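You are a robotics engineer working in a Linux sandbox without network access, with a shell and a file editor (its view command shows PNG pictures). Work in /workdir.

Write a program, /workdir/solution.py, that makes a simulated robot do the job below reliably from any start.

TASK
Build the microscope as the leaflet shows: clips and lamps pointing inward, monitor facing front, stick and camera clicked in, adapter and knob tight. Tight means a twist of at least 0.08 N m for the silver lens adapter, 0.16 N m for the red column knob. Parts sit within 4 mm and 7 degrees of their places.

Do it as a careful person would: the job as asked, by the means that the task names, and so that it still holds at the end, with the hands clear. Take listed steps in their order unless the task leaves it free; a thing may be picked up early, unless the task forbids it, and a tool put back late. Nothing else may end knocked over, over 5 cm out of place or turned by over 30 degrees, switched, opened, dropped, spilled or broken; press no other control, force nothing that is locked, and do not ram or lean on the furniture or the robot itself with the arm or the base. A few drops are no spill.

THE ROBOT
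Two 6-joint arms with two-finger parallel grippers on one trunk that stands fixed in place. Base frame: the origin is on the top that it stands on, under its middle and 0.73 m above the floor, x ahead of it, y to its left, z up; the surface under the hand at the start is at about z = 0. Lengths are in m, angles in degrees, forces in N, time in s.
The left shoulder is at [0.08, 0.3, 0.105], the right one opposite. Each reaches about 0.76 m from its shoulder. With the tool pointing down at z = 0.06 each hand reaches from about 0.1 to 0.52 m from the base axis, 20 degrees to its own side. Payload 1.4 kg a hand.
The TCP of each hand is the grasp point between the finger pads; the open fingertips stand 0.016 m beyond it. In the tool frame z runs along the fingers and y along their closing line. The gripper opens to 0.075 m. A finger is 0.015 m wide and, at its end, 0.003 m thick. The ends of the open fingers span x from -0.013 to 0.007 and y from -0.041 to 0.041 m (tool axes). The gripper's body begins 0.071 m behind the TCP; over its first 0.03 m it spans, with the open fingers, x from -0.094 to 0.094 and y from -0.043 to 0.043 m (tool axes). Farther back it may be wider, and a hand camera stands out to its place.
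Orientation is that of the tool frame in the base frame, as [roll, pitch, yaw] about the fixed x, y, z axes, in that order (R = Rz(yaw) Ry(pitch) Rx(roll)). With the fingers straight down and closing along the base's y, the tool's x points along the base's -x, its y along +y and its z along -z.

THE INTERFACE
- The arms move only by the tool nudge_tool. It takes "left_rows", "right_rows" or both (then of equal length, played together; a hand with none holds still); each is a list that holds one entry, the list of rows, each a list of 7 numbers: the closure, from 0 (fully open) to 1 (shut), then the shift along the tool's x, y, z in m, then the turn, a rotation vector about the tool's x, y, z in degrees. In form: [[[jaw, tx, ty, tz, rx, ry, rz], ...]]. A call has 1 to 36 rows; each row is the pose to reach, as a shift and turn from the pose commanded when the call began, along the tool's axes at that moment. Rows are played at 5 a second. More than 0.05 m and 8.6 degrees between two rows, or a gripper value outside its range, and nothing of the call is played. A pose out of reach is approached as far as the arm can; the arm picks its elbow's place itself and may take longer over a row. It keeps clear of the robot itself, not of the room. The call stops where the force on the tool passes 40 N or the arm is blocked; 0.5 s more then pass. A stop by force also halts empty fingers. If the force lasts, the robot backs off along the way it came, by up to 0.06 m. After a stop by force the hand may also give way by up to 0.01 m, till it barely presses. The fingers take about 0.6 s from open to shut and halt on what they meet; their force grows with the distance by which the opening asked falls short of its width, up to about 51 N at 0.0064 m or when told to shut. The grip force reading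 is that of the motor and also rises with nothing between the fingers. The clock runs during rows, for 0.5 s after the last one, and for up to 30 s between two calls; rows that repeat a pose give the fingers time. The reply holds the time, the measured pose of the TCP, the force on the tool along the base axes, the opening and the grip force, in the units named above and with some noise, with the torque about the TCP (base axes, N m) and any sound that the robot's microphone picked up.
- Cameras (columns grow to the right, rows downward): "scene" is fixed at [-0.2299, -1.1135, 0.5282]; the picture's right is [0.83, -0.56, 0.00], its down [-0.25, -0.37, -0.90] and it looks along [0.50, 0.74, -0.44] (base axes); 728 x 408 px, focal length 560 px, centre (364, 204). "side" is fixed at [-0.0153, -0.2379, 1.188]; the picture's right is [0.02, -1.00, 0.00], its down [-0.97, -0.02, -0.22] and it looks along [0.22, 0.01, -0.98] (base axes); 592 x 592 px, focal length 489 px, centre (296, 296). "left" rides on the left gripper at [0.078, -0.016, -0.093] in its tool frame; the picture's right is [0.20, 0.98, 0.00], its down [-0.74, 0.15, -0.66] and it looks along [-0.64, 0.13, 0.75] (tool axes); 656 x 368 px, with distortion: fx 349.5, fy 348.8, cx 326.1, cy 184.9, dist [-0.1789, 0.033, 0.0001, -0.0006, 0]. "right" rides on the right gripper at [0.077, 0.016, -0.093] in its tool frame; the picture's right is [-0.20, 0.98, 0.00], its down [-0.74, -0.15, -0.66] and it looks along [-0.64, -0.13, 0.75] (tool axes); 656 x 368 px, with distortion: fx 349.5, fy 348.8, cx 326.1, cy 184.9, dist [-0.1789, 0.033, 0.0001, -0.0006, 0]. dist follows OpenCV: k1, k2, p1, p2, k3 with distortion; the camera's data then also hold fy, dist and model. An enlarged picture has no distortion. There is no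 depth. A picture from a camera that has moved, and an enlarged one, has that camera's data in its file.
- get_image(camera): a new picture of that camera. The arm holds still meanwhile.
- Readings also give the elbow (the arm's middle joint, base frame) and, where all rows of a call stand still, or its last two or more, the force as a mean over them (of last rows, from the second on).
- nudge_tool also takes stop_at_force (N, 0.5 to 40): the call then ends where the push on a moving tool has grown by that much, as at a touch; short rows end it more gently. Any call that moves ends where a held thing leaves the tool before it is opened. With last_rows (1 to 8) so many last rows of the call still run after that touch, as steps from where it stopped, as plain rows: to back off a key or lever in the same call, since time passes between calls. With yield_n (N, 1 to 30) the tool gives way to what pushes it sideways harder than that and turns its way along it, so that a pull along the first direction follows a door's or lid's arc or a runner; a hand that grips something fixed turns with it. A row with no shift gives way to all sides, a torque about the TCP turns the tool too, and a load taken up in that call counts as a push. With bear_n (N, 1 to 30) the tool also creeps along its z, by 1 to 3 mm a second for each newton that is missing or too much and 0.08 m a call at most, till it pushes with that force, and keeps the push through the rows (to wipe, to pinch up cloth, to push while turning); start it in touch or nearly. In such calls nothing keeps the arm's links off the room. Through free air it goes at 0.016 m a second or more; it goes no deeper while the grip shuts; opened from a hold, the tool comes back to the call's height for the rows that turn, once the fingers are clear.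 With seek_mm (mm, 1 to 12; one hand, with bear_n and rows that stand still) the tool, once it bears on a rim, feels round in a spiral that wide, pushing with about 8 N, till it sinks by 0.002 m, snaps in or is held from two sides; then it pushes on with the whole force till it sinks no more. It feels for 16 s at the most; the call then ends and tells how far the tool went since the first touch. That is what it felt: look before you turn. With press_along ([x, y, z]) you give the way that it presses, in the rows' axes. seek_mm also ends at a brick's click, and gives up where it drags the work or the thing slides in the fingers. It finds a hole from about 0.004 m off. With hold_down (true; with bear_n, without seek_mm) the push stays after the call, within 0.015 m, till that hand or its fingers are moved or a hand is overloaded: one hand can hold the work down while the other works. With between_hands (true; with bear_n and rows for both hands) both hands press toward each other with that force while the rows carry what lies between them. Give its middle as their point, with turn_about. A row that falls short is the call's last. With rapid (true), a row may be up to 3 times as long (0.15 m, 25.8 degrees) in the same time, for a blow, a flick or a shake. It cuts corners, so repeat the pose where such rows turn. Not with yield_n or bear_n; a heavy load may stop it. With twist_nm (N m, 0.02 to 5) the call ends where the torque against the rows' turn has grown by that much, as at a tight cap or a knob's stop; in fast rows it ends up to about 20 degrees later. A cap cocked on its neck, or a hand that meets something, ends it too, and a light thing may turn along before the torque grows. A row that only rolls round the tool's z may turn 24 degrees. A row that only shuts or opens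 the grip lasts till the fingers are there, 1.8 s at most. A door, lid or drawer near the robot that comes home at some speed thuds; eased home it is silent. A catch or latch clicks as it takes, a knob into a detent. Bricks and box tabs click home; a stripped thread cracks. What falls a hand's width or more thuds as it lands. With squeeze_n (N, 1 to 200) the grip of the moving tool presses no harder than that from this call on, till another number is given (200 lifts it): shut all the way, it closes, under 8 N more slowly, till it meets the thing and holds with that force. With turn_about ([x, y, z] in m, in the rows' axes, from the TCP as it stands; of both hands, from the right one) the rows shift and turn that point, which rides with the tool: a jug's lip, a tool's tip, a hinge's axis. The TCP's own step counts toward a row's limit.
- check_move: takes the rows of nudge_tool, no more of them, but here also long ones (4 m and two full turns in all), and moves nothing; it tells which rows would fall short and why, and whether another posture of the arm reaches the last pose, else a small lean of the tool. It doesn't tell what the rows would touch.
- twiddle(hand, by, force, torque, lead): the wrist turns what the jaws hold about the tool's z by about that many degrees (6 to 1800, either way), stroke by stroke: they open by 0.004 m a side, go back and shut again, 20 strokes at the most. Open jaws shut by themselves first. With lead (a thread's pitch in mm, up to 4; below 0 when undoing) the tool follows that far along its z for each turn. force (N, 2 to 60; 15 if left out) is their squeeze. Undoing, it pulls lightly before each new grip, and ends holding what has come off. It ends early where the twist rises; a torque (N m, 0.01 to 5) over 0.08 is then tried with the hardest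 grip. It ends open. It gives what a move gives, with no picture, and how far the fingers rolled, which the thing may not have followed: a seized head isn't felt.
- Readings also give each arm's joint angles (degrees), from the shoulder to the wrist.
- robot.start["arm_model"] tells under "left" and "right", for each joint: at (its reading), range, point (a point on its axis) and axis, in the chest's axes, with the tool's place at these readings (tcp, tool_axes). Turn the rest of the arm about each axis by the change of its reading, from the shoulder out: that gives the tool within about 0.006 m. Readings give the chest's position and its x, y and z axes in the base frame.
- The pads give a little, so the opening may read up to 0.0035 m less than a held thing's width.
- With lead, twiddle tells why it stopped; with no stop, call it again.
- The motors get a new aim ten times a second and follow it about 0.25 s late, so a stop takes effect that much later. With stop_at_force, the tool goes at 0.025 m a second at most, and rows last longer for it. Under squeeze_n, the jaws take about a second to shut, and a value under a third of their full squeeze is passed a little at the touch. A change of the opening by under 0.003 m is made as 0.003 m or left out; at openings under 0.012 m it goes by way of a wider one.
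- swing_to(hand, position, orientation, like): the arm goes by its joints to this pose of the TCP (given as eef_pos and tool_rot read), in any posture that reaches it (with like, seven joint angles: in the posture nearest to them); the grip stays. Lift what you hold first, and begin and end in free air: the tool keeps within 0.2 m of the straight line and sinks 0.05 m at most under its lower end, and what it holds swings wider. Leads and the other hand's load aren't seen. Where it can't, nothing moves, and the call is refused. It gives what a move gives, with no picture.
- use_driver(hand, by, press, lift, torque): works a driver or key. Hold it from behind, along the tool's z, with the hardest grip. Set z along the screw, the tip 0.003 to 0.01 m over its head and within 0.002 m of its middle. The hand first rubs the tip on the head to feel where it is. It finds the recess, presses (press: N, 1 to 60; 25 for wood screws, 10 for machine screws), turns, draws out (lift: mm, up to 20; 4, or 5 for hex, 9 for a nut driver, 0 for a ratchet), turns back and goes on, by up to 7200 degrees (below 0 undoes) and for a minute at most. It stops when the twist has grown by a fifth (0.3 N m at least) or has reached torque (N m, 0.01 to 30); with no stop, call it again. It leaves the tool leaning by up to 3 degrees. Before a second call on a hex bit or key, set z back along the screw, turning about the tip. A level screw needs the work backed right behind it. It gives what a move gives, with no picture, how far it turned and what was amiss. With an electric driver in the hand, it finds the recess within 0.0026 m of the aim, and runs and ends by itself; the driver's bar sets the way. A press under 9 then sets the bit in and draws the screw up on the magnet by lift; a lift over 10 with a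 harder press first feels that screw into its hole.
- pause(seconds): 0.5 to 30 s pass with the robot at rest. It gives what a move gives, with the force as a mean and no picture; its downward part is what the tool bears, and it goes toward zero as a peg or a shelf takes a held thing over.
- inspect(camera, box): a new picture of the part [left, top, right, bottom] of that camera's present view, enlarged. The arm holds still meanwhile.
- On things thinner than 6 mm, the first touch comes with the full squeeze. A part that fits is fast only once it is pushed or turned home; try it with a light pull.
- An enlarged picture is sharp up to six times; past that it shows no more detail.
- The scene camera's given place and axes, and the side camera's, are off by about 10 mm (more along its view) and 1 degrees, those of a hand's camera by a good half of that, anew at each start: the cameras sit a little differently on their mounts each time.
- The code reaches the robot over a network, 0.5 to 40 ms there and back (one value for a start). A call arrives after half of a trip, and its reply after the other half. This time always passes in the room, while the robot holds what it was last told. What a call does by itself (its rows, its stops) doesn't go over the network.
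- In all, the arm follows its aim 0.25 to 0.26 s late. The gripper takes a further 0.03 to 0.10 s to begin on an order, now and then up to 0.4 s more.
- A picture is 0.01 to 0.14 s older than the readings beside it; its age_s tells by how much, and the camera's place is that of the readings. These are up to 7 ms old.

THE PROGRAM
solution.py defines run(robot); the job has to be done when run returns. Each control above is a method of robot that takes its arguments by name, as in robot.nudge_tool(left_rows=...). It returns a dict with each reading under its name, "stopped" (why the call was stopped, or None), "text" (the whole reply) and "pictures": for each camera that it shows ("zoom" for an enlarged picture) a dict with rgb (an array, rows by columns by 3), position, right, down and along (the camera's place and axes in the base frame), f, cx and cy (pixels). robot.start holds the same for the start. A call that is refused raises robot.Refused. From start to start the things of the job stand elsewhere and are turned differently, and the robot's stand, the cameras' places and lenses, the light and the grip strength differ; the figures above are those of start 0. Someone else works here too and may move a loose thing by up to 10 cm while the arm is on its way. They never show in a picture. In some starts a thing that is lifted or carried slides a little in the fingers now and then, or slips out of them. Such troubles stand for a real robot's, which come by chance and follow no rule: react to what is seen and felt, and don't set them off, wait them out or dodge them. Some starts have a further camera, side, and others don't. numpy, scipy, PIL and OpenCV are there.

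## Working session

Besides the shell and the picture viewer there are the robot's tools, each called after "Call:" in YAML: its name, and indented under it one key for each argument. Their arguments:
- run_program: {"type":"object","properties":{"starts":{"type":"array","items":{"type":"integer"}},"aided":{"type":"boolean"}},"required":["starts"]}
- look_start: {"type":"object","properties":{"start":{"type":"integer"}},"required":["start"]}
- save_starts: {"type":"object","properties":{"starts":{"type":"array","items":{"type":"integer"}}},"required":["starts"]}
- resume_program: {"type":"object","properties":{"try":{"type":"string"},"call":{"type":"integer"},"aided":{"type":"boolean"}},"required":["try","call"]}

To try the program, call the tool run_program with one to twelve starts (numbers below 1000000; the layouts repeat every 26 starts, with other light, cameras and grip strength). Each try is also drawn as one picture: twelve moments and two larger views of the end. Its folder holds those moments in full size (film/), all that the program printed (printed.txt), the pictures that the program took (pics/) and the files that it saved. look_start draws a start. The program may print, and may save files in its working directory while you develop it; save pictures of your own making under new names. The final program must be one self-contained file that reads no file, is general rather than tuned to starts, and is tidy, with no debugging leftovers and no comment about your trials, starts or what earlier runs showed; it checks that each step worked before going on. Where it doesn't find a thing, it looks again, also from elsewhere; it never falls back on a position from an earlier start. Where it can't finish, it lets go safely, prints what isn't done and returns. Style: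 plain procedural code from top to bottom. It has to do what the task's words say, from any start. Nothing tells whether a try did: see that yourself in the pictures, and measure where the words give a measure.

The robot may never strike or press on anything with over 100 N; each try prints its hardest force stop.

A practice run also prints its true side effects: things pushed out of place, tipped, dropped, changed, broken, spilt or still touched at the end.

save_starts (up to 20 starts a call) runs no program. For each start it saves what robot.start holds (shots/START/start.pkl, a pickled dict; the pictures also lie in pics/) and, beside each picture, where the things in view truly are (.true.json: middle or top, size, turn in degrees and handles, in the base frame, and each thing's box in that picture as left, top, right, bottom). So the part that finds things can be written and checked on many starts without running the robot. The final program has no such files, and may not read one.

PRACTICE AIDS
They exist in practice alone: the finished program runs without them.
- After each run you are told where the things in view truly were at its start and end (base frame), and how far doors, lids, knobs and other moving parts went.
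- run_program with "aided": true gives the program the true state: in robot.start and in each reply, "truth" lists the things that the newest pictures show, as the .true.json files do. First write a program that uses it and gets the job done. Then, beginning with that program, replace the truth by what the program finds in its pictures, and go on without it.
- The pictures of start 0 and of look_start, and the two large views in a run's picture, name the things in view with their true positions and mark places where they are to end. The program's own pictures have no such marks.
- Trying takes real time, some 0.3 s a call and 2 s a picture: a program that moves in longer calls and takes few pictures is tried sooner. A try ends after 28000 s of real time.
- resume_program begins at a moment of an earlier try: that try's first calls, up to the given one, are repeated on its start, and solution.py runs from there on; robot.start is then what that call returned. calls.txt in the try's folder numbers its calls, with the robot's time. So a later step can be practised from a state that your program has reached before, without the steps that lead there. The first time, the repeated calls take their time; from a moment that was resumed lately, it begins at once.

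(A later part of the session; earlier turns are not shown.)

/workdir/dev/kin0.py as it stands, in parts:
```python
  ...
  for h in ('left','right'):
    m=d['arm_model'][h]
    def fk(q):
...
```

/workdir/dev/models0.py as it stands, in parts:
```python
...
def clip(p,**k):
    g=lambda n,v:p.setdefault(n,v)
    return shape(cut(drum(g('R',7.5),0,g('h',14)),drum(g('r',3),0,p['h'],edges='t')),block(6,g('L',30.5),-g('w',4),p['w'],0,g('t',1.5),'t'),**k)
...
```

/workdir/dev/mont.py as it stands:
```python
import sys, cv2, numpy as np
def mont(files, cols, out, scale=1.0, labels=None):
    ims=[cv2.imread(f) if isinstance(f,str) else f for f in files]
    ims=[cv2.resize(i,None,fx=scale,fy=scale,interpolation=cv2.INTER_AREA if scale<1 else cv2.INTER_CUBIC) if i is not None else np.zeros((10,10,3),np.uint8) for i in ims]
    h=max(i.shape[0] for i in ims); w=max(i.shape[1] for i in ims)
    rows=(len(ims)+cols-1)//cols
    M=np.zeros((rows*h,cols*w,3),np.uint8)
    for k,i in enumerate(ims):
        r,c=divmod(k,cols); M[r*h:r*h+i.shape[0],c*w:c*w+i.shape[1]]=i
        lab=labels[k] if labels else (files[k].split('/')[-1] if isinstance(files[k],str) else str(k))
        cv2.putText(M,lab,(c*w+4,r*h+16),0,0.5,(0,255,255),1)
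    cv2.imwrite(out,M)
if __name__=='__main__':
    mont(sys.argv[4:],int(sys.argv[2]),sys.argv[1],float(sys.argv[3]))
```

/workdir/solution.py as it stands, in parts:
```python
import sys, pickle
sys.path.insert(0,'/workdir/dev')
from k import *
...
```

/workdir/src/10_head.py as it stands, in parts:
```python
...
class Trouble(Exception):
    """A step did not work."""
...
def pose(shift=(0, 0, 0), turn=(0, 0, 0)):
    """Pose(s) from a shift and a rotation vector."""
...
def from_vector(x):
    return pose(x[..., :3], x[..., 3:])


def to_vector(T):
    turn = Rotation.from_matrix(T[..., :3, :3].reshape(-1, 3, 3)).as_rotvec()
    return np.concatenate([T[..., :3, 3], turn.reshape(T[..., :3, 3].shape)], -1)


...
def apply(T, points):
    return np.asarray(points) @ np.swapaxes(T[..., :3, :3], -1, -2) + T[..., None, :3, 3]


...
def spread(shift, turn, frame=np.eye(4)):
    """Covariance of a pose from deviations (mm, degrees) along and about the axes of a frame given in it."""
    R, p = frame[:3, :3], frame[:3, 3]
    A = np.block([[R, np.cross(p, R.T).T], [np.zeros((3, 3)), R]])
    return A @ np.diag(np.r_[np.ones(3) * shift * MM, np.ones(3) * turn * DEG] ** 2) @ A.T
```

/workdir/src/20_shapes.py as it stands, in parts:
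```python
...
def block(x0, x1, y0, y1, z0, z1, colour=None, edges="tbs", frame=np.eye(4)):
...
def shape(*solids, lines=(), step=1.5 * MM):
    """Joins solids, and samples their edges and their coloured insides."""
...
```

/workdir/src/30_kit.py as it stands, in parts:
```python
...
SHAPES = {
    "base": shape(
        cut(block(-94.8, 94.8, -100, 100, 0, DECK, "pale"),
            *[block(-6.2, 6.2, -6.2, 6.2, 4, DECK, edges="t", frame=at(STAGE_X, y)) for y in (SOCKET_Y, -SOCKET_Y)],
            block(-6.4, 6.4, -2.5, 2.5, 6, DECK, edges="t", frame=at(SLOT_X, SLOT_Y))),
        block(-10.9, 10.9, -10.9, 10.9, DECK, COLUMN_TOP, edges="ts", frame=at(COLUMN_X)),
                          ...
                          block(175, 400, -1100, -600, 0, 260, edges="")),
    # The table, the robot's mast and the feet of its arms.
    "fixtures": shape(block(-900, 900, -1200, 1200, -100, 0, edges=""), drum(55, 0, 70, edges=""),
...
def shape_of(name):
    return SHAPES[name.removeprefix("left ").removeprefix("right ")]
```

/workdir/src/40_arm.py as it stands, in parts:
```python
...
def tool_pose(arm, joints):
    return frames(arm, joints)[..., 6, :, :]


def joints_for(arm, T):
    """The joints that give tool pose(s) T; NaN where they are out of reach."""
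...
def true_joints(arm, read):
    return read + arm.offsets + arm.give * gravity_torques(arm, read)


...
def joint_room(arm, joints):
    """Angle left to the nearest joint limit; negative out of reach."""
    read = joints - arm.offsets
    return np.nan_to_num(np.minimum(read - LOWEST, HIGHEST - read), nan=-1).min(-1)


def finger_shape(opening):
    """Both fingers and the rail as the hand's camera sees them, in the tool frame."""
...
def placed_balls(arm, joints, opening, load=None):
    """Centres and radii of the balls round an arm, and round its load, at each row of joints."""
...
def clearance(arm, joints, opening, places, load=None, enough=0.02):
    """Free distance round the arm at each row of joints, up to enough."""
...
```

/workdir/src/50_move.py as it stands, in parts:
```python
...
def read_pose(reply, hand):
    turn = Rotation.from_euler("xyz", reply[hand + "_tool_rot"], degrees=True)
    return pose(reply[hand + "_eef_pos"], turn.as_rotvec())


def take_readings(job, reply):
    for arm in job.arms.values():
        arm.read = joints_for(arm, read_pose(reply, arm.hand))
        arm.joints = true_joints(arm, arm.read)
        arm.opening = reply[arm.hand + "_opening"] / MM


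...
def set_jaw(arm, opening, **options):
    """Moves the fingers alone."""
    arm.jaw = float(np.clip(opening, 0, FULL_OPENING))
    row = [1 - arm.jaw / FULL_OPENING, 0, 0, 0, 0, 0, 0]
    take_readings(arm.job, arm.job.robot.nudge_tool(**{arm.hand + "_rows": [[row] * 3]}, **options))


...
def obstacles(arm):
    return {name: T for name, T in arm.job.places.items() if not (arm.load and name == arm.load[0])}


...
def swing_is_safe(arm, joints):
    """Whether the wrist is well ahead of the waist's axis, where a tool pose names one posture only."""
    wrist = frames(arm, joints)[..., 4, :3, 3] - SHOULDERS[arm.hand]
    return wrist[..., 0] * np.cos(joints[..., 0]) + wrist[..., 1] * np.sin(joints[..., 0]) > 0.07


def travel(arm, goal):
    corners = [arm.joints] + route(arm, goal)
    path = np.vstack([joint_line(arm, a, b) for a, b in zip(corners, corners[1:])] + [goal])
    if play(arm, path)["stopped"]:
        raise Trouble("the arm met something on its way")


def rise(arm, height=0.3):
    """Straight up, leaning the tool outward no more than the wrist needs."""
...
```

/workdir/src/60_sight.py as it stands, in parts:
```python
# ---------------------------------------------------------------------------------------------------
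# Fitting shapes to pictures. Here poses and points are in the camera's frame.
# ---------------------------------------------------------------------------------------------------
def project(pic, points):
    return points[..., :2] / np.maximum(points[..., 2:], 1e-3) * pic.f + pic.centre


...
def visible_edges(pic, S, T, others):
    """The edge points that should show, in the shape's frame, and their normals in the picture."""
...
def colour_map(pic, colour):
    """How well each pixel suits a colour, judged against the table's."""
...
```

```bash
cd /workdir/src && cat > 70_look.py <<'E'
# ---------------------------------------------------------------------------------------------------
# Looking: pictures, calibration and the search for the parts
# ---------------------------------------------------------------------------------------------------

def picture_pose(picture):
    axes = np.array([picture["right"], picture["down"], picture["along"]]).T
    return pose(picture["position"], Rotation.from_matrix(axes).as_rotvec())


def camera_pose(arm, joints):
    return tool_pose(arm, joints) @ arm.mount


def photograph(arm, points):
    """An enlarged picture from the hand's camera that takes in the points."""
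    lens = arm.lens
    size = np.array(lens["rgb"].shape[1::-1])
    C = apply(inv(camera_pose(arm, arm.joints)), points)
    xy = np.clip(C[:, :2] / np.maximum(C[:, 2:], 0.02), -1.2, 1.2)
    r2 = (xy ** 2).sum(1, keepdims=True)
    pixels = xy * (1 + lens["dist"][0] * r2 + lens["dist"][1] * r2 ** 2) * lens["f"] + (lens["cx"], lens["cy"])
    low, high = np.clip(pixels.min(0) - 10, 0, size), np.clip(pixels.max(0) + 10, 0, size)
    half = np.maximum((high - low) / 2, size / 10)
    middle = np.clip((low + high) / 2, half, size - half)
    box = np.r_[middle - half, middle + half].round().astype(int).tolist()
    zoom = arm.job.robot.inspect(camera=arm.hand, box=box)["pictures"]["zoom"]
    read = joints_for(arm, picture_pose(zoom) @ inv(arm.stated_mount))
    return SimpleNamespace(soft=cv2.GaussianBlur(np.asarray(zoom["rgb"], np.float32), (0, 0), 0.7), f=zoom["f"],
                           centre=np.array([zoom["cx"], zoom["cy"]]) - 0.5, size=np.array(zoom["rgb"].shape[1::-1]),
                           arm=arm, read=read, pose=camera_pose(arm, true_joints(arm, read)), table=arm.table,
                           fingers=finger_shape(arm.opening), robot=robot_balls(arm.job), maps={})


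def robot_balls(job):
    return np.vstack([np.column_stack(placed_balls(arm, arm.joints, arm.opening)) for arm in job.arms.values()])


def open_view(pic):
    """Where the picture shows something other than the robot."""
    if "open" not in pic.maps:
        mask = np.ones(pic.size[::-1], np.float32)
        centres = apply(inv(pic.pose), pic.robot[:, :3])
        for centre, radius in zip(centres, pic.robot[:, 3] + 2 * MM):
            if centre[2] > 2.5 * radius and np.abs(centre[:2]).max() < 1.5 * centre[2]:
                cv2.circle(mask, project(pic, centre).astype(int).tolist(), int(radius * pic.f / centre[2]), 0, -1)
        pic.maps["open"] = mask
    return pic.maps["open"]


def occluders(pic, name, T):
    """The fingers and the known things that may stand between the camera and a thing at T."""
    places = dict(pic.arm.job.places)
    if pic.arm.load:
        places[pic.arm.load[0]] = pic.pose @ inv(pic.arm.mount) @ pic.arm.load[1]
    target = project(pic, apply(inv(pic.pose) @ T, shape_of(name).corners))
    things = [(pic.fingers, inv(pic.arm.mount), 0.7 * MM)]
    for other, place in places.items():
        S, seen = shape_of(other), inv(pic.pose) @ place
        pixels = project(pic, apply(seen, S.corners))
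        if other != name and len(S.points) and (pixels.min(0) < target.max(0)).all() and (pixels.max(0) > target.min(0)).all():
            things.append((S, seen, 0.7 * MM))
    return things


def measure(pic, name, guess, cover):
    """The pose of a thing near a guess, the share of its edges met, and the information gained."""
    T, score, info = fit(pic, shape_of(name), inv(pic.pose) @ guess, cover, occluders(pic, name, guess), pic.arm.job.rng)
    return pic.pose @ T, score, info


def viewpoints(arm, target, near, far, lowest=50):
    """Safe joints from which the camera sees a point, clear of the fingers, from at least that many degrees up."""
    low, high = (0, (90 - lowest) * DEG / 8, 0, near), (2 * np.pi, (90 - lowest) * DEG, 2 * np.pi, far)
    around, slant, roll, distance = arm.job.rng.uniform(low, high, (4000, 4)).T
    camera = (pose(target, np.outer(around, UP)) @ pose(turn=np.outer(slant, (0, 1, 0)))
              @ pose(np.outer(distance, UP), np.outer(roll, UP)) @ pose(turn=(np.pi - 14 * DEG, 0, 0)))
    joints = joints_for(arm, camera @ inv(arm.mount))
    joints = joints[joint_room(arm, joints) > 5 * DEG]
    joints = joints[swing_is_safe(arm, joints)][:300]
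    if len(joints):
        joints = joints[clearance(arm, joints, arm.opening, obstacles(arm), arm.load) > 0.019]
        centres, radii = placed_balls(arm, joints, arm.opening)
        sight = np.linspace(camera_pose(arm, joints)[:, :3, 3], target, 12, axis=1)[:, 2:]
        gaps = np.linalg.norm(centres[:, None, :15] - sight[:, :, None], axis=-1) - radii[:15]
        joints = joints[gaps.min((1, 2)) > 0.03]
    return joints


def nearer_arm(job, point):
    return min(job.arms.values(), key=lambda arm: abs(np.linalg.norm(point[:2] - SHOULDERS[arm.hand][:2]) - 0.3))


def park(arm):
    goal = DEG * np.array([70 if arm.hand == "left" else -70, -22, 8, -48, 0, 0])
    if np.abs(arm.joints - goal).max() > 5 * DEG:
        travel(arm, goal)


def make_room(arm):
    """Parks the other arm."""
    for other in arm.job.arms.values():
        if other is not arm:
            park(other)


def views_of(job, target, half, count):
    """Wide pictures of a square of the table, from different sides."""
    arm = nearer_arm(job, target)
    make_room(arm)
    set_jaw(arm, 0)
    options = viewpoints(arm, target, 0.28, 0.42)
    if not len(options):
        options = viewpoints(arm, target, 0.25, 0.6, 30)
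    ways = camera_pose(arm, options)[:, :3, 3] - target
    ways /= np.linalg.norm(ways, axis=1, keepdims=True)
    merit, pics = ways[:, 2].copy(), []
    for _ in range(min(count, len(options))):
        best = np.argmax(merit - 0.05 * np.abs(options - arm.joints).max(1))
        travel(arm, options[best])
        pics.append(photograph(arm, target + half * np.array([(1, 1, 0), (1, -1, 0), (-1, 1, 0), (-1, -1, 0)])))
        merit -= np.maximum(0, 0.6 - np.linalg.norm(ways - ways[best], axis=1))
    return pics


def find_mount(arm):
    """Finds how the camera really sits, from its own view of the fingers, and the table's colour in it."""
    for target in ((0.25, 0.2, 0), (0.25, 0.35, 0), (0.3, 0.1, 0)):
        target = np.array(target) * (1, np.sign(SHOULDERS[arm.hand][1]), 1)
        options = viewpoints(arm, target, 0.35, 0.5)
        travel(arm, options[np.abs(options - arm.joints).max(1).argmin()])
        set_jaw(arm, 60)
        pic = photograph(arm, apply(camera_pose(arm, arm.joints), [(-0.8, -0.55, 1), (0.8, 0.5, 1)]))
        T, score, _ = fit(pic, pic.fingers, inv(arm.stated_mount), spread(6, 0.4), [], arm.job.rng)
        colours = np.log(pic.soft[::4, ::4].reshape(-1, 3) + 4)
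        colours = colours[colours.mean(1) > np.percentile(colours.mean(1), 35)]
        green = colours @ (-0.5, 1, -0.5)
        arm.table = np.exp(np.median(colours[green > np.percentile(green, 60)], 0)) - 4
        if score > 0.55:
            arm.mount = arm.seen_mount = inv(T)
            return
    raise Trouble(f"the {arm.hand} camera does not see its fingers")


def calibrate(job):
    """Fits the joints' offsets and give, the cameras' mounts and the base's place to all views of the base."""
    sizes = np.r_[DEG * np.array([0.6, 1.2, 1.5, 3, 3, 3, 0, 0.1, 0.1, 0.3, 0.4, 0.3]), [0.7 * MM] * 3, [0.25 * DEG] * 3]
    start = job.places["base"]

    def misfit(x):
        job.places["base"], out = start @ at(20 * x[0], 20 * x[1], 0, 2 * x[2]), [0.01 * x[:3], x[3:]]
        for arm, v in zip(job.arms.values(), x[3:].reshape(2, -1) * sizes):
            arm.offsets, arm.give, arm.mount = v[:6], GIVE + v[6:12], from_vector(v[12:]) @ arm.seen_mount
            if arm.sightings:
                read, seen, weight = map(np.array, zip(*arm.sightings))
                error = to_vector(inv(camera_pose(arm, true_joints(arm, read)) @ seen) @ job.places["base"])
                out.append((weight @ error[..., None]).ravel())
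        return np.concatenate(out)

    job.calibration = least_squares(misfit, np.r_[0, 0, 0, job.calibration[3:]], loss="soft_l1", f_scale=2, max_nfev=12).x
    misfit(job.calibration)
    for arm in job.arms.values():
        arm.joints = true_joints(arm, arm.read)


def note_sighting(pic, T, info):
    seen = inv(pic.pose) @ T
    cover = 4 * inv(info + inv(spread(30, 10))) + spread(0.3, 0.12, inv(seen) @ inv(pic.arm.mount)) + spread(0.3, 0.05)
    pic.arm.sightings.append((pic.read, seen, np.linalg.cholesky(inv(cover)).T))
    calibrate(pic.arm.job)


def likely_poses(pics, S, middle, half, yaws, count, rest=np.eye(4)):
    """The best places on the table for a shape, by its colours in all pictures and by other colours around it."""
    cell, pad = 3 * MM, 50
    xs, ys = (m + cell * np.arange(-int(h / cell) - pad, int(h / cell) + pad) for m, h in zip(middle, half))
    layers = {}

    def layer(colour, level):
        if (colour, level) not in layers:
            grid = np.stack(np.broadcast_arrays(xs[:, None], ys, 0.012 * level + 0.003), -1).astype(np.float32)
            total, weight = 0, 0.2
            for pic in pics:
                key = (level, *middle, *half)
                if key not in pic.maps:
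                    pic.maps[key] = project(pic, apply(inv(pic.pose), grid)).astype(np.float32)
                seen = cv2.remap(open_view(pic), pic.maps[key], None, cv2.INTER_NEAREST)
                total = total + seen * cv2.remap(colour_map(pic, colour), pic.maps[key], None, cv2.INTER_LINEAR)
                weight = weight + seen
            layers[colour, level] = total / weight
        return layers[colour, level]

    corners, inside = apply(rest, S.corners), apply(rest, S.inside)
    angles = np.arange(24) * np.pi / 12
    ways = np.c_[np.cos(angles), np.sin(angles), 0 * angles]
    body = inside.mean(0) * (1, 1, 0)
    halo = body + ways * (((corners - body) @ ways.T).max(0) + 4 * MM)[:, None]
    main = max(set(S.colours), key=list(S.colours).count)
    probes = [(inside, S.colours, 1 / len(inside)), (halo, [main] * len(halo), -1 / len(halo))]
    merit = np.zeros((len(yaws), len(xs) - 2 * pad, len(ys) - 2 * pad), np.float32)
    for plane, yaw in zip(merit, yaws):
        for points, colours, weight in probes:
            for (x, y, z), colour in zip(apply(at(yaw=yaw), points), colours):
                i, j = np.clip([pad + round(x / cell), pad + round(y / cell)], 0, 2 * pad)
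                plane += weight * layer(colour, int(max(z, 0) / 0.012))[i:i + plane.shape[0], j:j + plane.shape[1]]
    found = []
    for _ in range(count):
        k, i, j = np.unravel_index(merit.argmax(), merit.shape)
        found.append((pose((xs[i + pad], ys[j + pad], 0), yaws[k] * DEG * UP) @ rest, float(merit[k, i, j])))
        alike = np.abs((np.array(yaws) - yaws[k] + 180) % 360 - 180) < 100
        merit[alike, max(0, i - 6):i + 7, max(0, j - 6):j + 7] = -1
    return found


def find_base(job):
    """Looks along the table until the base is seen, then calibrates each arm on it from many postures."""
    for x, y in ((0.28, -0.25), (0.28, 0.1), (0.3, -0.08), (0.25, -0.4), (0.25, 0.3)) * 2:
        for pic in views_of(job, np.array([x, y, 0]), 0.22, 1):
            guesses = likely_poses([pic], SHAPES["base"], (x, y), (0.12, 0.2), range(-20, 21, 5), 2)
            fits = [measure(pic, "base", T, spread((8, 8, 12), (2.5, 2.5, 4))) for T, merit in guesses if merit > 0.3]
            T, score, info = max(fits, key=lambda f: f[1], default=(None, 0, None))
            if score > 0.45:
                job.places["base"] = pose(T[:3, 3] * (1, 1, 0), to_vector(T)[5] * UP)
                note_sighting(pic, T, info)
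        if "base" in job.places:
            break
    else:
        raise Trouble("the base was not found")
    del job.places["anything"]
    for arm in (pic.arm, *[other for other in job.arms.values() if other is not pic.arm]):
        make_room(arm)
        set_jaw(arm, 0)
        base = job.places["surroundings"] = job.places["loose parts"] = job.places["base"]
        options = viewpoints(arm, apply(base, [(0.01, 0, 0.04)])[0], 0.22, 0.42, 35)
        apart = np.minimum(np.linalg.norm(options - arm.joints, axis=1), 1)
        for count in range(min(14, len(options))):
            best = np.argmax(apart - 0.25 * np.abs(options - arm.joints).max(1))
            distance = np.linalg.norm(options - options[best], axis=1)
            apart = distance if count == 0 else np.minimum(apart, distance)
            travel(arm, options[best])
            base, doubt = job.places["base"], max(0.25, 0.7 ** len(arm.sightings))
            pic = photograph(arm, apply(base, 1.1 * SHAPES["base"].corners))
            T, score, info = measure(pic, "base", base, spread(14 * doubt, 3 * doubt, inv(base) @ pic.pose))
            if score > 0.45:
                note_sighting(pic, T, info)
        if len(arm.sightings) < 6:
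            raise Trouble(f"the {arm.hand} arm could not be calibrated")
    job.places["surroundings"] = job.places["loose parts"] = job.places["base"]


def begin(robot):
    job = SimpleNamespace(robot=robot, rng=np.random.default_rng(0), arms={}, calibration=np.zeros(39),
                          places={"fixtures": np.eye(4), "anything": np.eye(4)})
    for hand in SHOULDERS:
        lens = robot.start["pictures"][hand]
        mount = inv(read_pose(robot.start, hand)) @ picture_pose(lens)
        job.arms[hand] = SimpleNamespace(job=job, hand=hand, lens=lens, stated_mount=mount, seen_mount=mount, mount=mount,
                                         offsets=np.zeros(6), give=GIVE, sightings=[], table=np.full(3, 128.0),
                                         lead=np.zeros(6), jaw=FULL_OPENING, load=None)
    take_readings(job, robot.start)
    return job


E
python3 - <<'E'
s=open('/workdir/src/30_kit.py').read()
s=s.replace('''    # The table, the robot's mast''','''    # Room to keep out of while the loose parts, or even the base, have not been found.
    "loose parts": shape(block(-250, 400, -650, 550, 0, 100, edges="")),
    "anything": shape(block(120, 900, -900, 900, 0, 220, edges=""), block(540, 900, -900, 900, 0, 300, edges=""),
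                      block(640, 900, -900, 900, 0, 900, edges="")),
    # The table, the robot's mast''')
open('/workdir/src/30_kit.py','w').write(s)
E
cat > /workdir/dev/build.sh <<'E'
#!/bin/bash
cat /workdir/src/[0-9]*.py > /workdir/dev/micro.py
E
chmod +x /workdir/dev/build.sh; /workdir/dev/build.sh
cat > /workdir/dev/dbg.py <<'E'
"""dev helpers: logging hooks, drawing, state save/restore"""
import os; os.environ.setdefault('OPENBLAS_NUM_THREADS','1'); os.environ.setdefault('OMP_NUM_THREADS','1')
import sys,time,pickle,copy,traceback
sys.path.insert(0,'/workdir/dev')
import micro as m
from micro import *
from mont import mont
np.set_printoptions(precision=3,suppress=True,linewidth=170)
cv2.setNumThreads(1)
def vec(T): return (to_vector(T)*[1000,1000,1000,1/DEG,1/DEG,1/DEG]).round(2)
def draw(pic,items,scale=1.0,text=''):
    im=np.clip(pic.soft[...,::-1],0,255).astype(np.uint8); g=np.log(0.5)/np.log(max(0.1,min(0.5,im.mean()/255))); im=(255*(im/255.)**g).astype(np.uint8)
    im=cv2.resize(im,None,fx=scale,fy=scale,interpolation=cv2.INTER_CUBIC)
    for S,T,others,col in items:
        P,n=visible_edges(pic,S,T,others)
        for x,y in (project(pic,apply(T,P))+0.5)*scale-0.5: cv2.circle(im,(int(x*8),int(y*8)),7,col,-1,cv2.LINE_AA,3)
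    cv2.putText(im,text,(4,im.shape[0]-8),0,0.55,(255,0,255),2)
    return im
class Spy:
    def __init__(s,robot,n=0): s._r=robot; s.n=n; s.start=robot.start; s.Refused=robot.Refused; s.last=robot.start; s.truth=robot.start.get('truth'); s.spent=0; s.log=[]; s.zoom=None
    def __getattr__(s,k):
        f=getattr(s._r,k)
        def g(**kw):
            t=time.time(); r=f(**kw); s.spent+=time.time()-t; s.n+=1; s.last=r
            if r.get('truth'): s.truth=r['truth']
            if 'zoom' in (r.get('pictures') or {}): s.zoom=r['pictures']['zoom']
            s.log.append((s.n,k,kw,{a:b for a,b in r.items() if a not in('pictures','arm_model')}))
            extra=[l for l in r.get('text','').split('\n') if l and not l.startswith(('time_s','left_','right_','chest')) and k!='inspect']
            if r.get('stopped') or extra: print(f'   [{s.n}] {k}',r.get('stopped'),extra)
            return r
        return g
def save(job,name):
    r=job.robot; job.robot=None; pickle.dump((job,r.n),open(name+'.pkl','wb')); job.robot=r; print(f'[{r.n}] saved {name}')
def load(robot,path):
    job,n=pickle.load(open(path,'rb')); job.robot=Spy(robot,n); return job
def slim(pic):
    p=copy.copy(pic); p.maps={}; p.soft=pic.soft.round().astype(np.uint8); p.hand=pic.arm.hand; p.arm=None; return p
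PICS=[]; T0=time.time()
def hook(pictures=True):
    os.makedirs('fits',exist_ok=True)
    fit0,photo0,measure0=m.fit,m.photograph,m.measure
    def photo(arm,points):
        pic=photo0(arm,points); pic.n=arm.job.robot.n; pic.truth=arm.job.robot.truth; pic.load=arm.load; pic.places=dict(arm.job.places); pic.mount=arm.mount; PICS.append(slim(pic)); return pic
    def meas(pic,name,guess,cover):
        T,score,info=measure0(pic,name,guess,cover); d=vec(inv(guess)@T)
        if not getattr(m,'QUIET',False):
            print(f'   [{pic.n}] {pic.arm.hand[0]} {name} {score:.2f} d={d.round(1)}')
            if pictures:
                o=occluders(pic,name,T); cv2.imwrite(f'fits/{pic.n:04d}_{name.replace(" ","_")}.jpg',draw(pic,[(shape_of(name),inv(pic.pose)@T,o,(0,255,255))],1,f'{pic.n} {name} {score:.2f}'))
        return T,score,info
    m.photograph,m.measure=photo,meas
def finish(job):
    pickle.dump(PICS,open('pics.pkl','wb')); pickle.dump(job.robot.log,open('log.pkl','wb'))
    print('real s',round(time.time()-T0),'in calls',round(job.robot.spent))
E
cat > /workdir/dev/o2.py <<'E'
from dbg import *
log,W=pickle.load(open('/workdir/runs/008_start18/fit.pkl','rb'))
rng=np.random.default_rng(0); ok=[];t=time.time()
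for l in log:
    if l['name']!='cal': continue
    z=l['pic']; pic=SimpleNamespace(soft=cv2.GaussianBlur(z['rgb'].astype(np.float32),(0,0),0.7),f=z['f'],centre=np.array([z['cx'],z['cy']])-0.5,size=np.array([656,373]),maps={},table=np.array([110,140,120.]))
    G=inv(picture_pose(z))@W
    T,sc,H=fit(pic,SHAPES['base'],G,spread(14,3,inv(G)),[],rng)
    ok.append((round(sc,2),round(l['sc'],2),round(np.linalg.norm((inv(T)@l['T'])[:3,3])*1000,1)))
print(np.array(ok).T,(time.time()-t)/len(ok))
E
cd /workdir/dev && python3 o2.py
```

```text
[[ 0.38  0.44  0.58  0.64  0.68  0.55  0.43  0.32  0.42  0.71  0.56  0.7   0.33  0.45  0.54  0.46  0.56  0.5   0.54  0.27  0.57  0.58  0.63  0.49  0.64  0.59  0.62
   0.44  0.52  0.58  0.57  0.45  0.28  0.4   0.41  0.54  0.58  0.5   0.57  0.45  0.42  0.52  0.62  0.43  0.59  0.54  0.6   0.52  0.45  0.44  0.44  0.6   0.51  0.48
   0.45  0.54  0.54  0.44  0.5   0.43]
 [ 0.41  0.54  0.66  0.67  0.68  0.58  0.53  0.45  0.57  0.7   0.61  0.72  0.44  0.42  0.61  0.5   0.61  0.67  0.59  0.44  0.61  0.55  0.62  0.49  0.62  0.58  0.6
   0.43  0.5   0.58  0.61  0.29  0.27  0.41  0.41  0.55  0.59  0.47  0.58  0.47  0.44  0.54  0.62  0.45  0.58  0.52  0.63  0.5   0.44  0.43  0.42  0.6   0.53  0.43
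   0.45  0.54  0.51  0.48  0.49  0.43]
 [18.1   6.5   3.5   2.    0.4   1.4   2.    2.4   5.5   1.9   2.    1.5   5.7   0.7   0.5   2.1   1.4   2.7   1.6  11.9   2.1   1.8   0.9   1.6   0.8   0.5   0.5
   2.8   3.7   0.9   0.4  17.9   1.7   0.8   0.4   0.4   0.3   0.3   0.1   0.2   1.8   0.3   0.4   6.1   0.3   0.4   0.5   0.2   0.6   0.6   0.8   0.3   0.2   0.5
   0.5   0.2   0.3   3.9   0.5   2.4 ]] 0.14559942086537678
```

```bash
cd /workdir && cat > solution.py <<'E'
import sys; sys.path.insert(0,'/workdir/dev')
from dbg import *
def run(robot):
    hook(); job=begin(Spy(robot))
    try:
        for arm in job.arms.values(): rise(arm)
        for arm in job.arms.values():
            make_room(arm); find_mount(arm); print(arm.hand,'mount',vec(inv(arm.stated_mount)@arm.mount),arm.table)
        find_base(job); print('base',vec(job.places['base']))
        for arm in job.arms.values():
            read,seen,w=map(np.array,zip(*arm.sightings)); e=vec(inv(camera_pose(arm,true_joints(arm,read))@seen)@job.places['base'])
            print(arm.hand,len(read),'offs',arm.offsets/DEG,'give',arm.give/DEG,'mount',vec(arm.mount@inv(arm.seen_mount)),'res',np.median(abs(e),0))
        save(job,'calibrated')
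        for y in (0.34,0.15,-0.22,-0.44):
            for x in (-0.07,0.16):
                views_of(job,apply(job.places['base'],[(x,y,0)])[0],0.135,2)
        save(job,'surveyed')
    except Exception: traceback.print_exc(file=sys.stdout)
    finish(job)
E
cat > dev/fake.py <<'E'
from dbg import *
class Fake:
    Refused=Exception
    def __init__(s,n):
        s.start=pickle.load(open(f'/workdir/shots/{n}/start.pkl','rb')); s.r=dict(s.start)
    def nudge_tool(s,**kw):
        for h in SHOULDERS:
            if h+'_rows' in kw:
                rows=np.array(kw[h+'_rows'][0]); T=pose(rows[:,1:4],rows[:,4:]*DEG); D=to_vector(inv(np.concatenate([[np.eye(4)],T[:-1]]))@T)
                assert len(rows)<=36 and np.linalg.norm(D[:,:3],axis=1).max()<0.05 and np.linalg.norm(D[:,3:],axis=1).max()<8.6*DEG,D
                T=read_pose(s.r,h)@T[-1]; s.r[h+'_eef_pos']=T[:3,3]; s.r[h+'_tool_rot']=Rotation.from_matrix(T[:3,:3]).as_euler('xyz',degrees=True); s.r[h+'_opening']=0.075*(1-rows[-1,0])
        return dict(s.r,text='')
if __name__=='__main__':
  for n in (0,1,5,20):
    job=begin(Spy(Fake(n))); t=time.time()
    for arm in job.arms.values(): rise(arm)
    for arm in job.arms.values():
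        make_room(arm); o=viewpoints(arm,np.array([0.25,0.2*np.sign(SHOULDERS[arm.hand][1]),0]),0.35,0.5); travel(arm,o[0]); print(len(o),time.time()-t)
    for y in (-0.25,0.1,-0.08):
        arm=nearer_arm(job,np.array([0.28,y,0])); print(arm.hand,len(viewpoints(arm,np.array([0.28,y,0]),0.28,0.42)))
    del job.places['anything']; job.places['base']=job.places['surroundings']=job.places['loose parts']=at(260,-310)
    for arm in job.arms.values():
        make_room(arm); o=viewpoints(arm,np.array([0.27,-0.31,0.04]),0.22,0.42,35); print(arm.hand,len(o),o.std(0)/DEG,time.time()-t)
        for q in o[:5]: travel(arm,q)
    print(time.time()-t,job.robot.n)
E
cd dev && python3 fake.py
```

```text
Traceback (most recent call last):
  File "/workdir/dev/fake.py", line 18, in <module>
    make_room(arm); o=viewpoints(arm,np.array([0.25,0.2*np.sign(SHOULDERS[arm.hand][1]),0]),0.35,0.5); travel(arm,o[0]); print(len(o),time.time()-t)
                                                                                                                  ~^^^
IndexError: index 0 is out of bounds for axis 0 with size 0
```

```bash
cd /workdir/dev && cat > o3.py <<'E'
from fake import *
job=begin(Spy(Fake(0)))
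for arm in job.arms.values(): rise(arm)
arm=job.arms['right']; make_room(arm)
rng=np.random.default_rng(0)
Q=rng.uniform(LOWEST+5*DEG,HIGHEST-5*DEG,(60000,6)); Q[:,0]=0; Q=Q[swing_is_safe(arm,Q)]
C=camera_pose(arm,Q); d=C[:,:3,:3]@[0,-np.sin(14*DEG),np.cos(14*DEG)]; el=np.degrees(np.arcsin(-d[:,2])); z=C[:,2,3]; tz=tool_pose(arm,Q)[:,2,3]
G=C[:,:3,3]-d*(z/d[:,2])[:,None]; r=np.linalg.norm(G[:,:2]-SHOULDERS['right'][:2],axis=1)
for e in (40,50,60,70,80):
    k=(el>e)&(el<e+10)&(tz>0.13)&(r<0.5); print(e,k.sum(),'cam z',np.percentile(z[k],[50,90,99]),'tcp z',np.percentile(tz[k],[50,90,99]),'r',np.percentile(r[k],[5,50,95]))
E
python3 o3.py
```

```text
40 120 cam z [0.248 0.315 0.347] tcp z [0.166 0.221 0.26 ] r [0.295 0.416 0.49 ]
50 106 cam z [0.272 0.331 0.392] tcp z [0.175 0.227 0.296] r [0.271 0.402 0.491]
60 61 cam z [0.279 0.346 0.391] tcp z [0.167 0.236 0.276] r [0.24  0.369 0.483]
70 25 cam z [0.284 0.305 0.323] tcp z [0.165 0.186 0.206] r [0.242 0.375 0.443]
80 5 cam z [0.283 0.304 0.307] tcp z [0.165 0.187 0.192] r [0.22  0.282 0.436]
```

```bash
cd /workdir/src && python3 - <<'E'
s=open('70_look.py').read()
a=s.index("def viewpoints"); b=s.index("def nearer_arm")
s=s[:a]+'''def viewpoints(arm, target, near, far):
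    """Safe joints from which the camera sees a point from above, clear of the fingers and of the arm."""
    low, high = (0, 0.1, 0, near, 10 * DEG, -0.3), (2 * np.pi, 58 * DEG, 2 * np.pi, far, 16 * DEG, 0.3)
    around, slant, roll, distance, up, aside = arm.job.rng.uniform(low, high, (12000, 6)).T
    camera = (pose(target, np.outer(around, UP)) @ pose(turn=np.outer(slant, (0, 1, 0)))
              @ pose(np.outer(distance, UP), np.outer(roll, UP)) @ FINGERS_DOWN @ pose(turn=np.c_[-up, aside, 0 * up]))
    joints = joints_for(arm, camera @ inv(arm.mount))
    joints = joints[joint_room(arm, joints) > 5 * DEG]
    joints = joints[swing_is_safe(arm, joints)][:700]
    if len(joints):
        joints = joints[clearance(arm, joints, arm.opening, obstacles(arm), arm.load) > 0.019]
        centres, radii = placed_balls(arm, joints, arm.opening)
        sight = np.linspace(camera_pose(arm, joints)[:, :3, 3], target, 12, axis=1)[:, 2:]
        gaps = np.linalg.norm(centres[:, None, :15] - sight[:, :, None], axis=-1) - radii[:15]
        joints = joints[gaps.min((1, 2)) > 0.03]
    return joints


'''+s[b:]
s=s.replace("viewpoints(arm, target, 0.25, 0.6, 30)","viewpoints(arm, target, 0.3, 0.7)").replace("options = viewpoints(arm, target, 0.28, 0.42)\n    if not len(options):","options = viewpoints(arm, target, 0.3, 0.48)\n    if len(options) < 5:").replace("0.22, 0.42, 35)","0.24, 0.44)")
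s=s.replace("((0.25, 0.2, 0), (0.25, 0.35, 0), (0.3, 0.1, 0))","((0.35, 0.1, 0), (0.3, 0.0, 0), (0.4, 0.2, 0))").replace("viewpoints(arm, target, 0.35, 0.5)","viewpoints(arm, target, 0.35, 0.55)")
open('70_look.py','w').write(s)
s=open('../dev/fake.py').read()
s=s.replace("[0.25,0.2*np.sign(SHOULDERS[arm.hand][1]),0]),0.35,0.5)","[0.35,0.1*np.sign(SHOULDERS[arm.hand][1]),0]),0.35,0.55)").replace("0.28,0.42)","0.3,0.48)").replace("0.22,0.42,35","0.24,0.44")
open('../dev/fake.py','w').write(s)
E
cd ../dev; ./build.sh; python3 fake.py
```

```text
20 0.1033470630645752
15 0.17623496055603027
right 0
left 6
right 16
left 154 [10.739 14.579 24.197 22.29  21.986 73.123] 0.5571777820587158
right 70 [35.603  7.881  8.061  3.396 24.305 66.076] 0.8060989379882812
1.264618158340454 25
20 0.11990857124328613
7 0.19710946083068848
right 0
left 10
right 7
left 177 [11.37  15.497 24.732 21.765 23.739 75.187] 0.5837690830230713
right 71 [36.034  7.943  8.104  3.411 24.561 65.582] 1.0476512908935547
1.6972615718841553 27
22 0.0998697280883789
15 0.17284870147705078
right 0
left 5
right 17
left 159 [10.684 14.845 24.676 22.22  21.747 71.888] 0.5472121238708496
right 73 [35.64   7.861  8.005  3.453 24.219 65.386] 0.7878551483154297
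1.18458890914917 24
20 0.09246087074279785
15 0.15757155418395996
right 0
left 5
right 16
left 155 [10.675 14.55  24.296 22.317 21.781 73.014] 0.5310864448547363
right 72 [35.593  7.862  8.005  3.453 24.403 64.759] 0.7798905372619629
1.2211999893188477 25
```

```bash
cd /workdir/src && python3 - <<'E'
s=open('70_look.py').read()
a=s.index("def nearer_arm"); b=s.index("def park")
s=s[:a]+s[b:]
a=s.index("    arm = nearer_arm(job, target)"); b=s.index("    ways = camera_pose(arm, options)")
s=s[:a]+'''    by_reach = sorted(job.arms.values(), key=lambda a: abs(np.linalg.norm(target - SHOULDERS[a.hand]) - 0.33))
    for arm, far in zip(by_reach * 2, (0.48, 0.48, 0.7, 0.7)):
        make_room(arm)
        options = viewpoints(arm, target, 0.3, far)
        if len(options) > 5:
            break
    else:
        return []
    set_jaw(arm, 0)
'''+s[b:]
s=s.replace("range(min(count, len(options)))","range(count)")
s=s.replace("((0.28, -0.25), (0.28, 0.1), (0.3, -0.08), (0.25, -0.4), (0.25, 0.3))","((0.3, -0.22), (0.3, 0.05), (0.3, 0.25), (0.3, -0.4), (0.3, -0.1))")
s=s.replace('''    """Moves the fingers alone."""
''','')
open('70_look.py','w').write(s)
s=open('50_move.py').read()
s=s.replace('''    arm.jaw = float(np.clip(opening, 0, FULL_OPENING))
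''','''    if opening == arm.jaw and not options:
        return
    arm.jaw = float(np.clip(opening, 0, FULL_OPENING))
''')
open('50_move.py','w').write(s)
E
cd ../dev; ./build.sh
```

```text
(no output)
```

Call:
run_program:
  starts: [0,18]
  aided: true

```text
start 0: the program ran to its end; ended at 259 s after 114 calls; force stops 0; side effects: none; picture: runs/011_start0/film.png
truly, at the start (base frame, m): blue stage plate middle [0.241, -0.112, 0.005], turned -90.0 degrees; stage clip middle [0.267, -0.005, 0.007], turned -101.0 degrees; spot lamp middle [0.328, -0.021, 0.051], turned -1.0 degrees; stage clip middle [0.163, -0.121, 0.007], turned -60.0 degrees; spot lamp middle [0.327, -0.081, 0.051], turned -1.0 degrees; long column sleeve middle [0.4, -0.169, 0.039], turned -115.0 degrees; short column sleeve middle [0.404, -0.058, 0.023], turned -120.0 degrees; focus arm middle [0.263, -0.52, 0.014], turned -96.0 degrees; zoom lens middle [0.191, -0.606, 0.046], turned -68.0 degrees; grey monitor bracket middle [0.483, -0.525, 0.011], turned -105.0 degrees; small monitor middle [0.437, -0.751, 0.045], turned -110.0 degrees; red memory stick middle [0.315, -0.139, 0.031], turned -91.0 degrees; silver lens adapter middle [0.248, -0.691, 0.012], turned -97.0 degrees; blue camera middle [0.295, -0.603, 0.021], turned -63.0 degrees; red column knob middle [0.381, -0.621, 0.009], turned -113.0 degrees; white dock middle [0.36, 0.295, 0.026], turned -90.0 degrees
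truly, at the end (base frame, m): blue stage plate middle [0.241, -0.112, 0.005], turned -90.0 degrees; stage clip middle [0.267, -0.005, 0.007], turned -101.0 degrees; spot lamp middle [0.328, -0.021, 0.051], turned -1.0 degrees; stage clip middle [0.163, -0.121, 0.007], turned -60.0 degrees; spot lamp middle [0.327, -0.081, 0.051], turned -1.0 degrees; long column sleeve middle [0.4, -0.169, 0.039], turned -115.0 degrees; short column sleeve middle [0.404, -0.058, 0.023], turned -120.0 degrees; focus arm middle [0.263, -0.52, 0.014], turned -96.0 degrees; zoom lens middle [0.191, -0.606, 0.046], turned -68.0 degrees; grey monitor bracket middle [0.483, -0.525, 0.011], turned -105.0 degrees; small monitor middle [0.437, -0.751, 0.045], turned -110.0 degrees; red memory stick middle [0.315, -0.139, 0.031], turned -91.0 degrees; silver lens adapter middle [0.248, -0.691, 0.012], turned -97.0 degrees; blue camera middle [0.295, -0.603, 0.021], turned -63.0 degrees; red column knob middle [0.381, -0.621, 0.009], turned -113.0 degrees; wooden monitor holder middle [0.437, -0.751, 0.009], turned -110.0 degrees
[ 266.78 -316.59    0.      0.      0.      0.18]
left 15 offs [ 0.761 -0.564  0.784  0.943  0.362 -0.753] give [0.    0.078 0.096 0.164 0.817 0.3  ] mount [-0.16  0.39  0.11 -0.21 -0.16 -0.04] res [0.91 0.52 0.62 0.17 0.11 0.11]
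right 14 offs [-0.729 -0.483  0.619 -1.391 -2.186  1.058] give [0.    0.073 0.066 0.55  0.463 0.3  ] mount [-0.47  0.1  -0.15  0.03  0.15 -0.  ] res [0.265 0.245 0.13  0.05  0.15  0.145]
[76] saved calibrated
   [77] nudge_tool None ["right joints allow a turn about the tool's z of: [120.0, -120.0]"]
   [78] nudge_tool None ["left joints allow a turn about the tool's z of: [220.0, -20.0]"]
   [80] nudge_tool None ["left joints allow a turn about the tool's z of: [220.0, -40.0]"]
   [82] nudge_tool None ["left joints allow a turn about the tool's z of: [90.0, -10.0]"]
   [84] nudge_tool None ["left joints allow a turn about the tool's z of: [80.0, -20.0]"]
   [86] nudge_tool None ["left joints allow a turn about the tool's z of: [150.0, -90.0]"]
   [87] nudge_tool None ["left joints allow a turn about the tool's z of: [120.0, -120.0]"]
   [88] nudge_tool None ["left joints allow a turn about the tool's z of: [50.0, -30.0]"]
   [89] nudge_tool None ["left joints allow a turn about the tool's z of: [220.0, -10.0]"]
   [91] nudge_tool None ["left joints allow a turn about the tool's z of: [50.0, -40.0]"]
   [93] nudge_tool None ["left joints allow a turn about the tool's z of: [130.0, -110.0]"]
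   [94] nudge_tool None ["left joints allow a turn about the tool's z of: [120.0, -120.0]"]
   [95] nudge_tool None ["right joints allow a turn about the tool's z of: [40.0, -200.0]"]
   [97] nudge_tool None ["right joints allow a turn about the tool's z of: [30.0, -200.0]"]
   [99] nudge_tool None ["right joints allow a turn about the tool's z of: [10.0, -240.0]"]
   [101] nudge_tool None ["right joints allow a turn about the tool's z of: [20.0, -230.0]"]
   [103] nudge_tool None ["right joints allow a turn about the tool's z of: [10.0, -230.0]"]
   [105] nudge_tool None ["right joints allow a turn about the tool's z of: [10.0, -40.0]"]
   [107] nudge_tool None ["right joints allow a turn about the tool's z of: [10.0, -20.0]"]
   [109] nudge_tool None ["right joints allow a turn about the tool's z of: [60.0, -180.0]"]
   [111] nudge_tool None ["right joints allow a turn about the tool's z of: [10.0, -50.0]"]
   [113] nudge_tool None ["right joints allow a turn about the tool's z of: [20.0, -10.0]"]
[114] saved surveyed
real s 181 in calls 170

start 18: the program ran to its end; ended at 269 s after 109 calls; force stops 0; side effects: none; picture: runs/011_start18/film.png
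truly, at the start (base frame, m): blue stage plate middle [0.257, 0.123, 0.005], turned -80.0 degrees; stage clip middle [0.177, 0.234, 0.007], turned -125.0 degrees; spot lamp middle [0.377, 0.249, 0.051], turned 1.0 degrees; stage clip middle [0.242, 0.256, 0.007], turned -76.0 degrees; spot lamp middle [0.379, 0.189, 0.051], turned 1.0 degrees; long column sleeve middle [0.451, 0.12, 0.039], turned -106.0 degrees; short column sleeve middle [0.435, 0.193, 0.023], turned -105.0 degrees; focus arm middle [0.194, -0.218, 0.014], turned -97.0 degrees; zoom lens middle [0.165, -0.323, 0.046], turned -90.0 degrees; grey monitor bracket middle [0.506, -0.208, 0.011], turned -96.0 degrees; small monitor middle [0.524, -0.378, 0.045], turned -82.0 degrees; red memory stick middle [0.369, 0.131, 0.031], turned -89.0 degrees; silver lens adapter middle [0.254, -0.315, 0.012], turned -88.0 degrees; blue camera middle [0.349, -0.325, 0.021], turned -79.0 degrees; red column knob middle [0.305, -0.453, 0.009], turned -93.0 degrees; black divider middle [0.397, 0.402, 0.036], turned 0.0 degrees
truly, at the end (base frame, m): blue stage plate middle [0.257, 0.123, 0.005], turned -80.0 degrees; stage clip middle [0.177, 0.234, 0.007], turned -125.0 degrees; spot lamp middle [0.377, 0.249, 0.051], turned 1.0 degrees; stage clip middle [0.242, 0.256, 0.007], turned -76.0 degrees; spot lamp middle [0.379, 0.189, 0.051], turned 1.0 degrees; long column sleeve middle [0.451, 0.12, 0.039], turned -106.0 degrees; short column sleeve middle [0.435, 0.193, 0.023], turned -105.0 degrees; focus arm middle [0.194, -0.218, 0.014], turned -97.0 degrees; zoom lens middle [0.165, -0.323, 0.046], turned -90.0 degrees; grey monitor bracket middle [0.506, -0.208, 0.011], turned -96.0 degrees; small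 monitor middle [0.524, -0.378, 0.045], turned -82.0 degrees; red memory stick middle [0.369, 0.131, 0.031], turned -89.0 degrees; silver lens adapter middle [0.254, -0.315, 0.012], turned -88.0 degrees; blue camera middle [0.349, -0.325, 0.021], turned -79.0 degrees; red column knob middle [0.305, -0.453, 0.009], turned -93.0 degrees; wooden monitor holder middle [0.524, -0.378, 0.009], turned -82.0 degrees
f: [50.0, -220.0]"]
   [71] r base 0.64 d=[ 2.2 -1.9 -0.1 -0.3 -0.2 -0.2]
   [72] nudge_tool None ["right joints allow a turn about the tool's z of: [0.0, -240.0]"]
   [73] r base 0.63 d=[-0.1  0.8  0.7  0.  -0.   0.2]
   [74] nudge_tool None ["right joints allow a turn about the tool's z of: [30.0, -220.0]"]
   [75] r base 0.58 d=[ 0.6  0.2  1.  -0.   0.2  0.1]
base [322.24 -79.89   0.     0.     0.    -2.1 ]
left 15 offs [-1.186 -0.569  0.666 -4.773  1.69   1.755] give [ 0.     0.051 -0.034  0.318  0.717  0.3  ] mount [ 0.04  0.23  0.03 -0.01 -0.01 -0.01] res [0.35 0.39 0.43 0.16 0.15 0.17]
right 14 offs [-2.328 -0.202  0.178 -0.157 -0.271 -1.784] give [0.    0.067 0.055 0.44  0.38  0.3  ] mount [-0.14  0.08  0.71 -0.1  -0.08 -0.02] res [0.425 0.63  0.475 0.085 0.175 0.155]
[75] saved calibrated
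   [76] nudge_tool None ["right joints allow a turn about the tool's z of: [120.0, -120.0]"]
   [77] nudge_tool None ["left joints allow a turn about the tool's z of: [220.0, -40.0]"]
   [79] nudge_tool None ["left joints allow a turn about the tool's z of: [20.0, -240.0]"]
   [81] nudge_tool None ["left joints allow a turn about the tool's z of: [10.0, -60.0]"]
   [83] nudge_tool None ["left joints allow a turn about the tool's z of: [40.0, -210.0]"]
   [85] nudge_tool None ["left joints allow a turn about the tool's z of: [0.0, -250.0]"]
   [87] nudge_tool None ["left joints allow a turn about the tool's z of: [10.0, -240.0]"]
   [89] nudge_tool None ["left joints allow a turn about the tool's z of: [20.0, -70.0]"]
   [91] nudge_tool None ["left joints allow a turn about the tool's z of: [10.0, -230.0]"]
   [93] nudge_tool None ["left joints allow a turn about the tool's z of: [120.0, -120.0]"]
   [94] nudge_tool None ["right joints allow a turn about the tool's z of: [50.0, -210.0]"]
   [96] nudge_tool None ["right joints allow a turn about the tool's z of: [230.0, -30.0]"]
   [98] nudge_tool None ["right joints allow a turn about the tool's z of: [220.0, -10.0]"]
   [100] nudge_tool None ["right joints allow a turn about the tool's z of: [220.0, -20.0]"]
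   [102] nudge_tool None ["right joints allow a turn about the tool's z of: [240.0, 0.0]"]
   [104] nudge_tool None ["right joints allow a turn about the tool's z of: [240.0, -10.0]"]
   [106] nudge_tool None ["right joints allow a turn about the tool's z of: [230.0, 0.0]"]
   [108] nudge_tool None ["right joints allow a turn about the tool's z of: [30.0, -10.0]"]
[109] saved surveyed
real s 186 in calls 174
```

```bash
cd /workdir
cd dev && python3 - <<'E'
s=open('dbg.py').read()
s=s.replace("""if l and not l.startswith(('time_s','left_','right_','chest')) and k!='inspect']""","""if l and not l.startswith(('time_s','left_','right_','chest','left joints allow','right joints allow')) and k!='inspect']""")
s=s.replace("PICS=[]; T0=time.time()","""PICS=[]; T0=time.time(); OUT=sys.stdout
def tolog(): sys.stdout=open('log.txt','w',buffering=1)
def say(*a): print(*a); print(*a,file=OUT)
def revive(run,state='surveyed'):
    job,n=pickle.load(open(f'/workdir/runs/{run}/{state}.pkl','rb')); P=pickle.load(open(f'/workdir/runs/{run}/pics.pkl','rb'))
    for p in P: p.soft=p.soft.astype(np.float32); p.arm=job.arms[p.hand]
    return job,P
""").replace("print('real s'","say('real s'")
open('dbg.py','w').write(s)
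E
cat > o4.py <<'E'
from dbg import *
job,P=revive(sys.argv[1]); ims=[]
for p in P[-16:]:
    im=p.soft[...,::-1].astype(np.uint8).copy(); c=np.zeros_like(p.soft)+[0,90,0]
    for k,col in dict(dark=(0,0,0),pale=(255,255,255),blue=(255,0,0),red=(0,0,255),wood=(0,160,255)).items():
        w=colour_map(p,k)[...,None]; c=c*(1-w)+w*np.array(col)
    c=np.where(open_view(p)[...,None]>0,c,c*0.5+[100,0,100]).astype(np.uint8); ims+=[im,c]
mont(ims[::4]+ims[1::4],4,'/workdir/tmp/a.png',0.6)
E
python3 o4.py 011_start0
```

```text
(no output)
```

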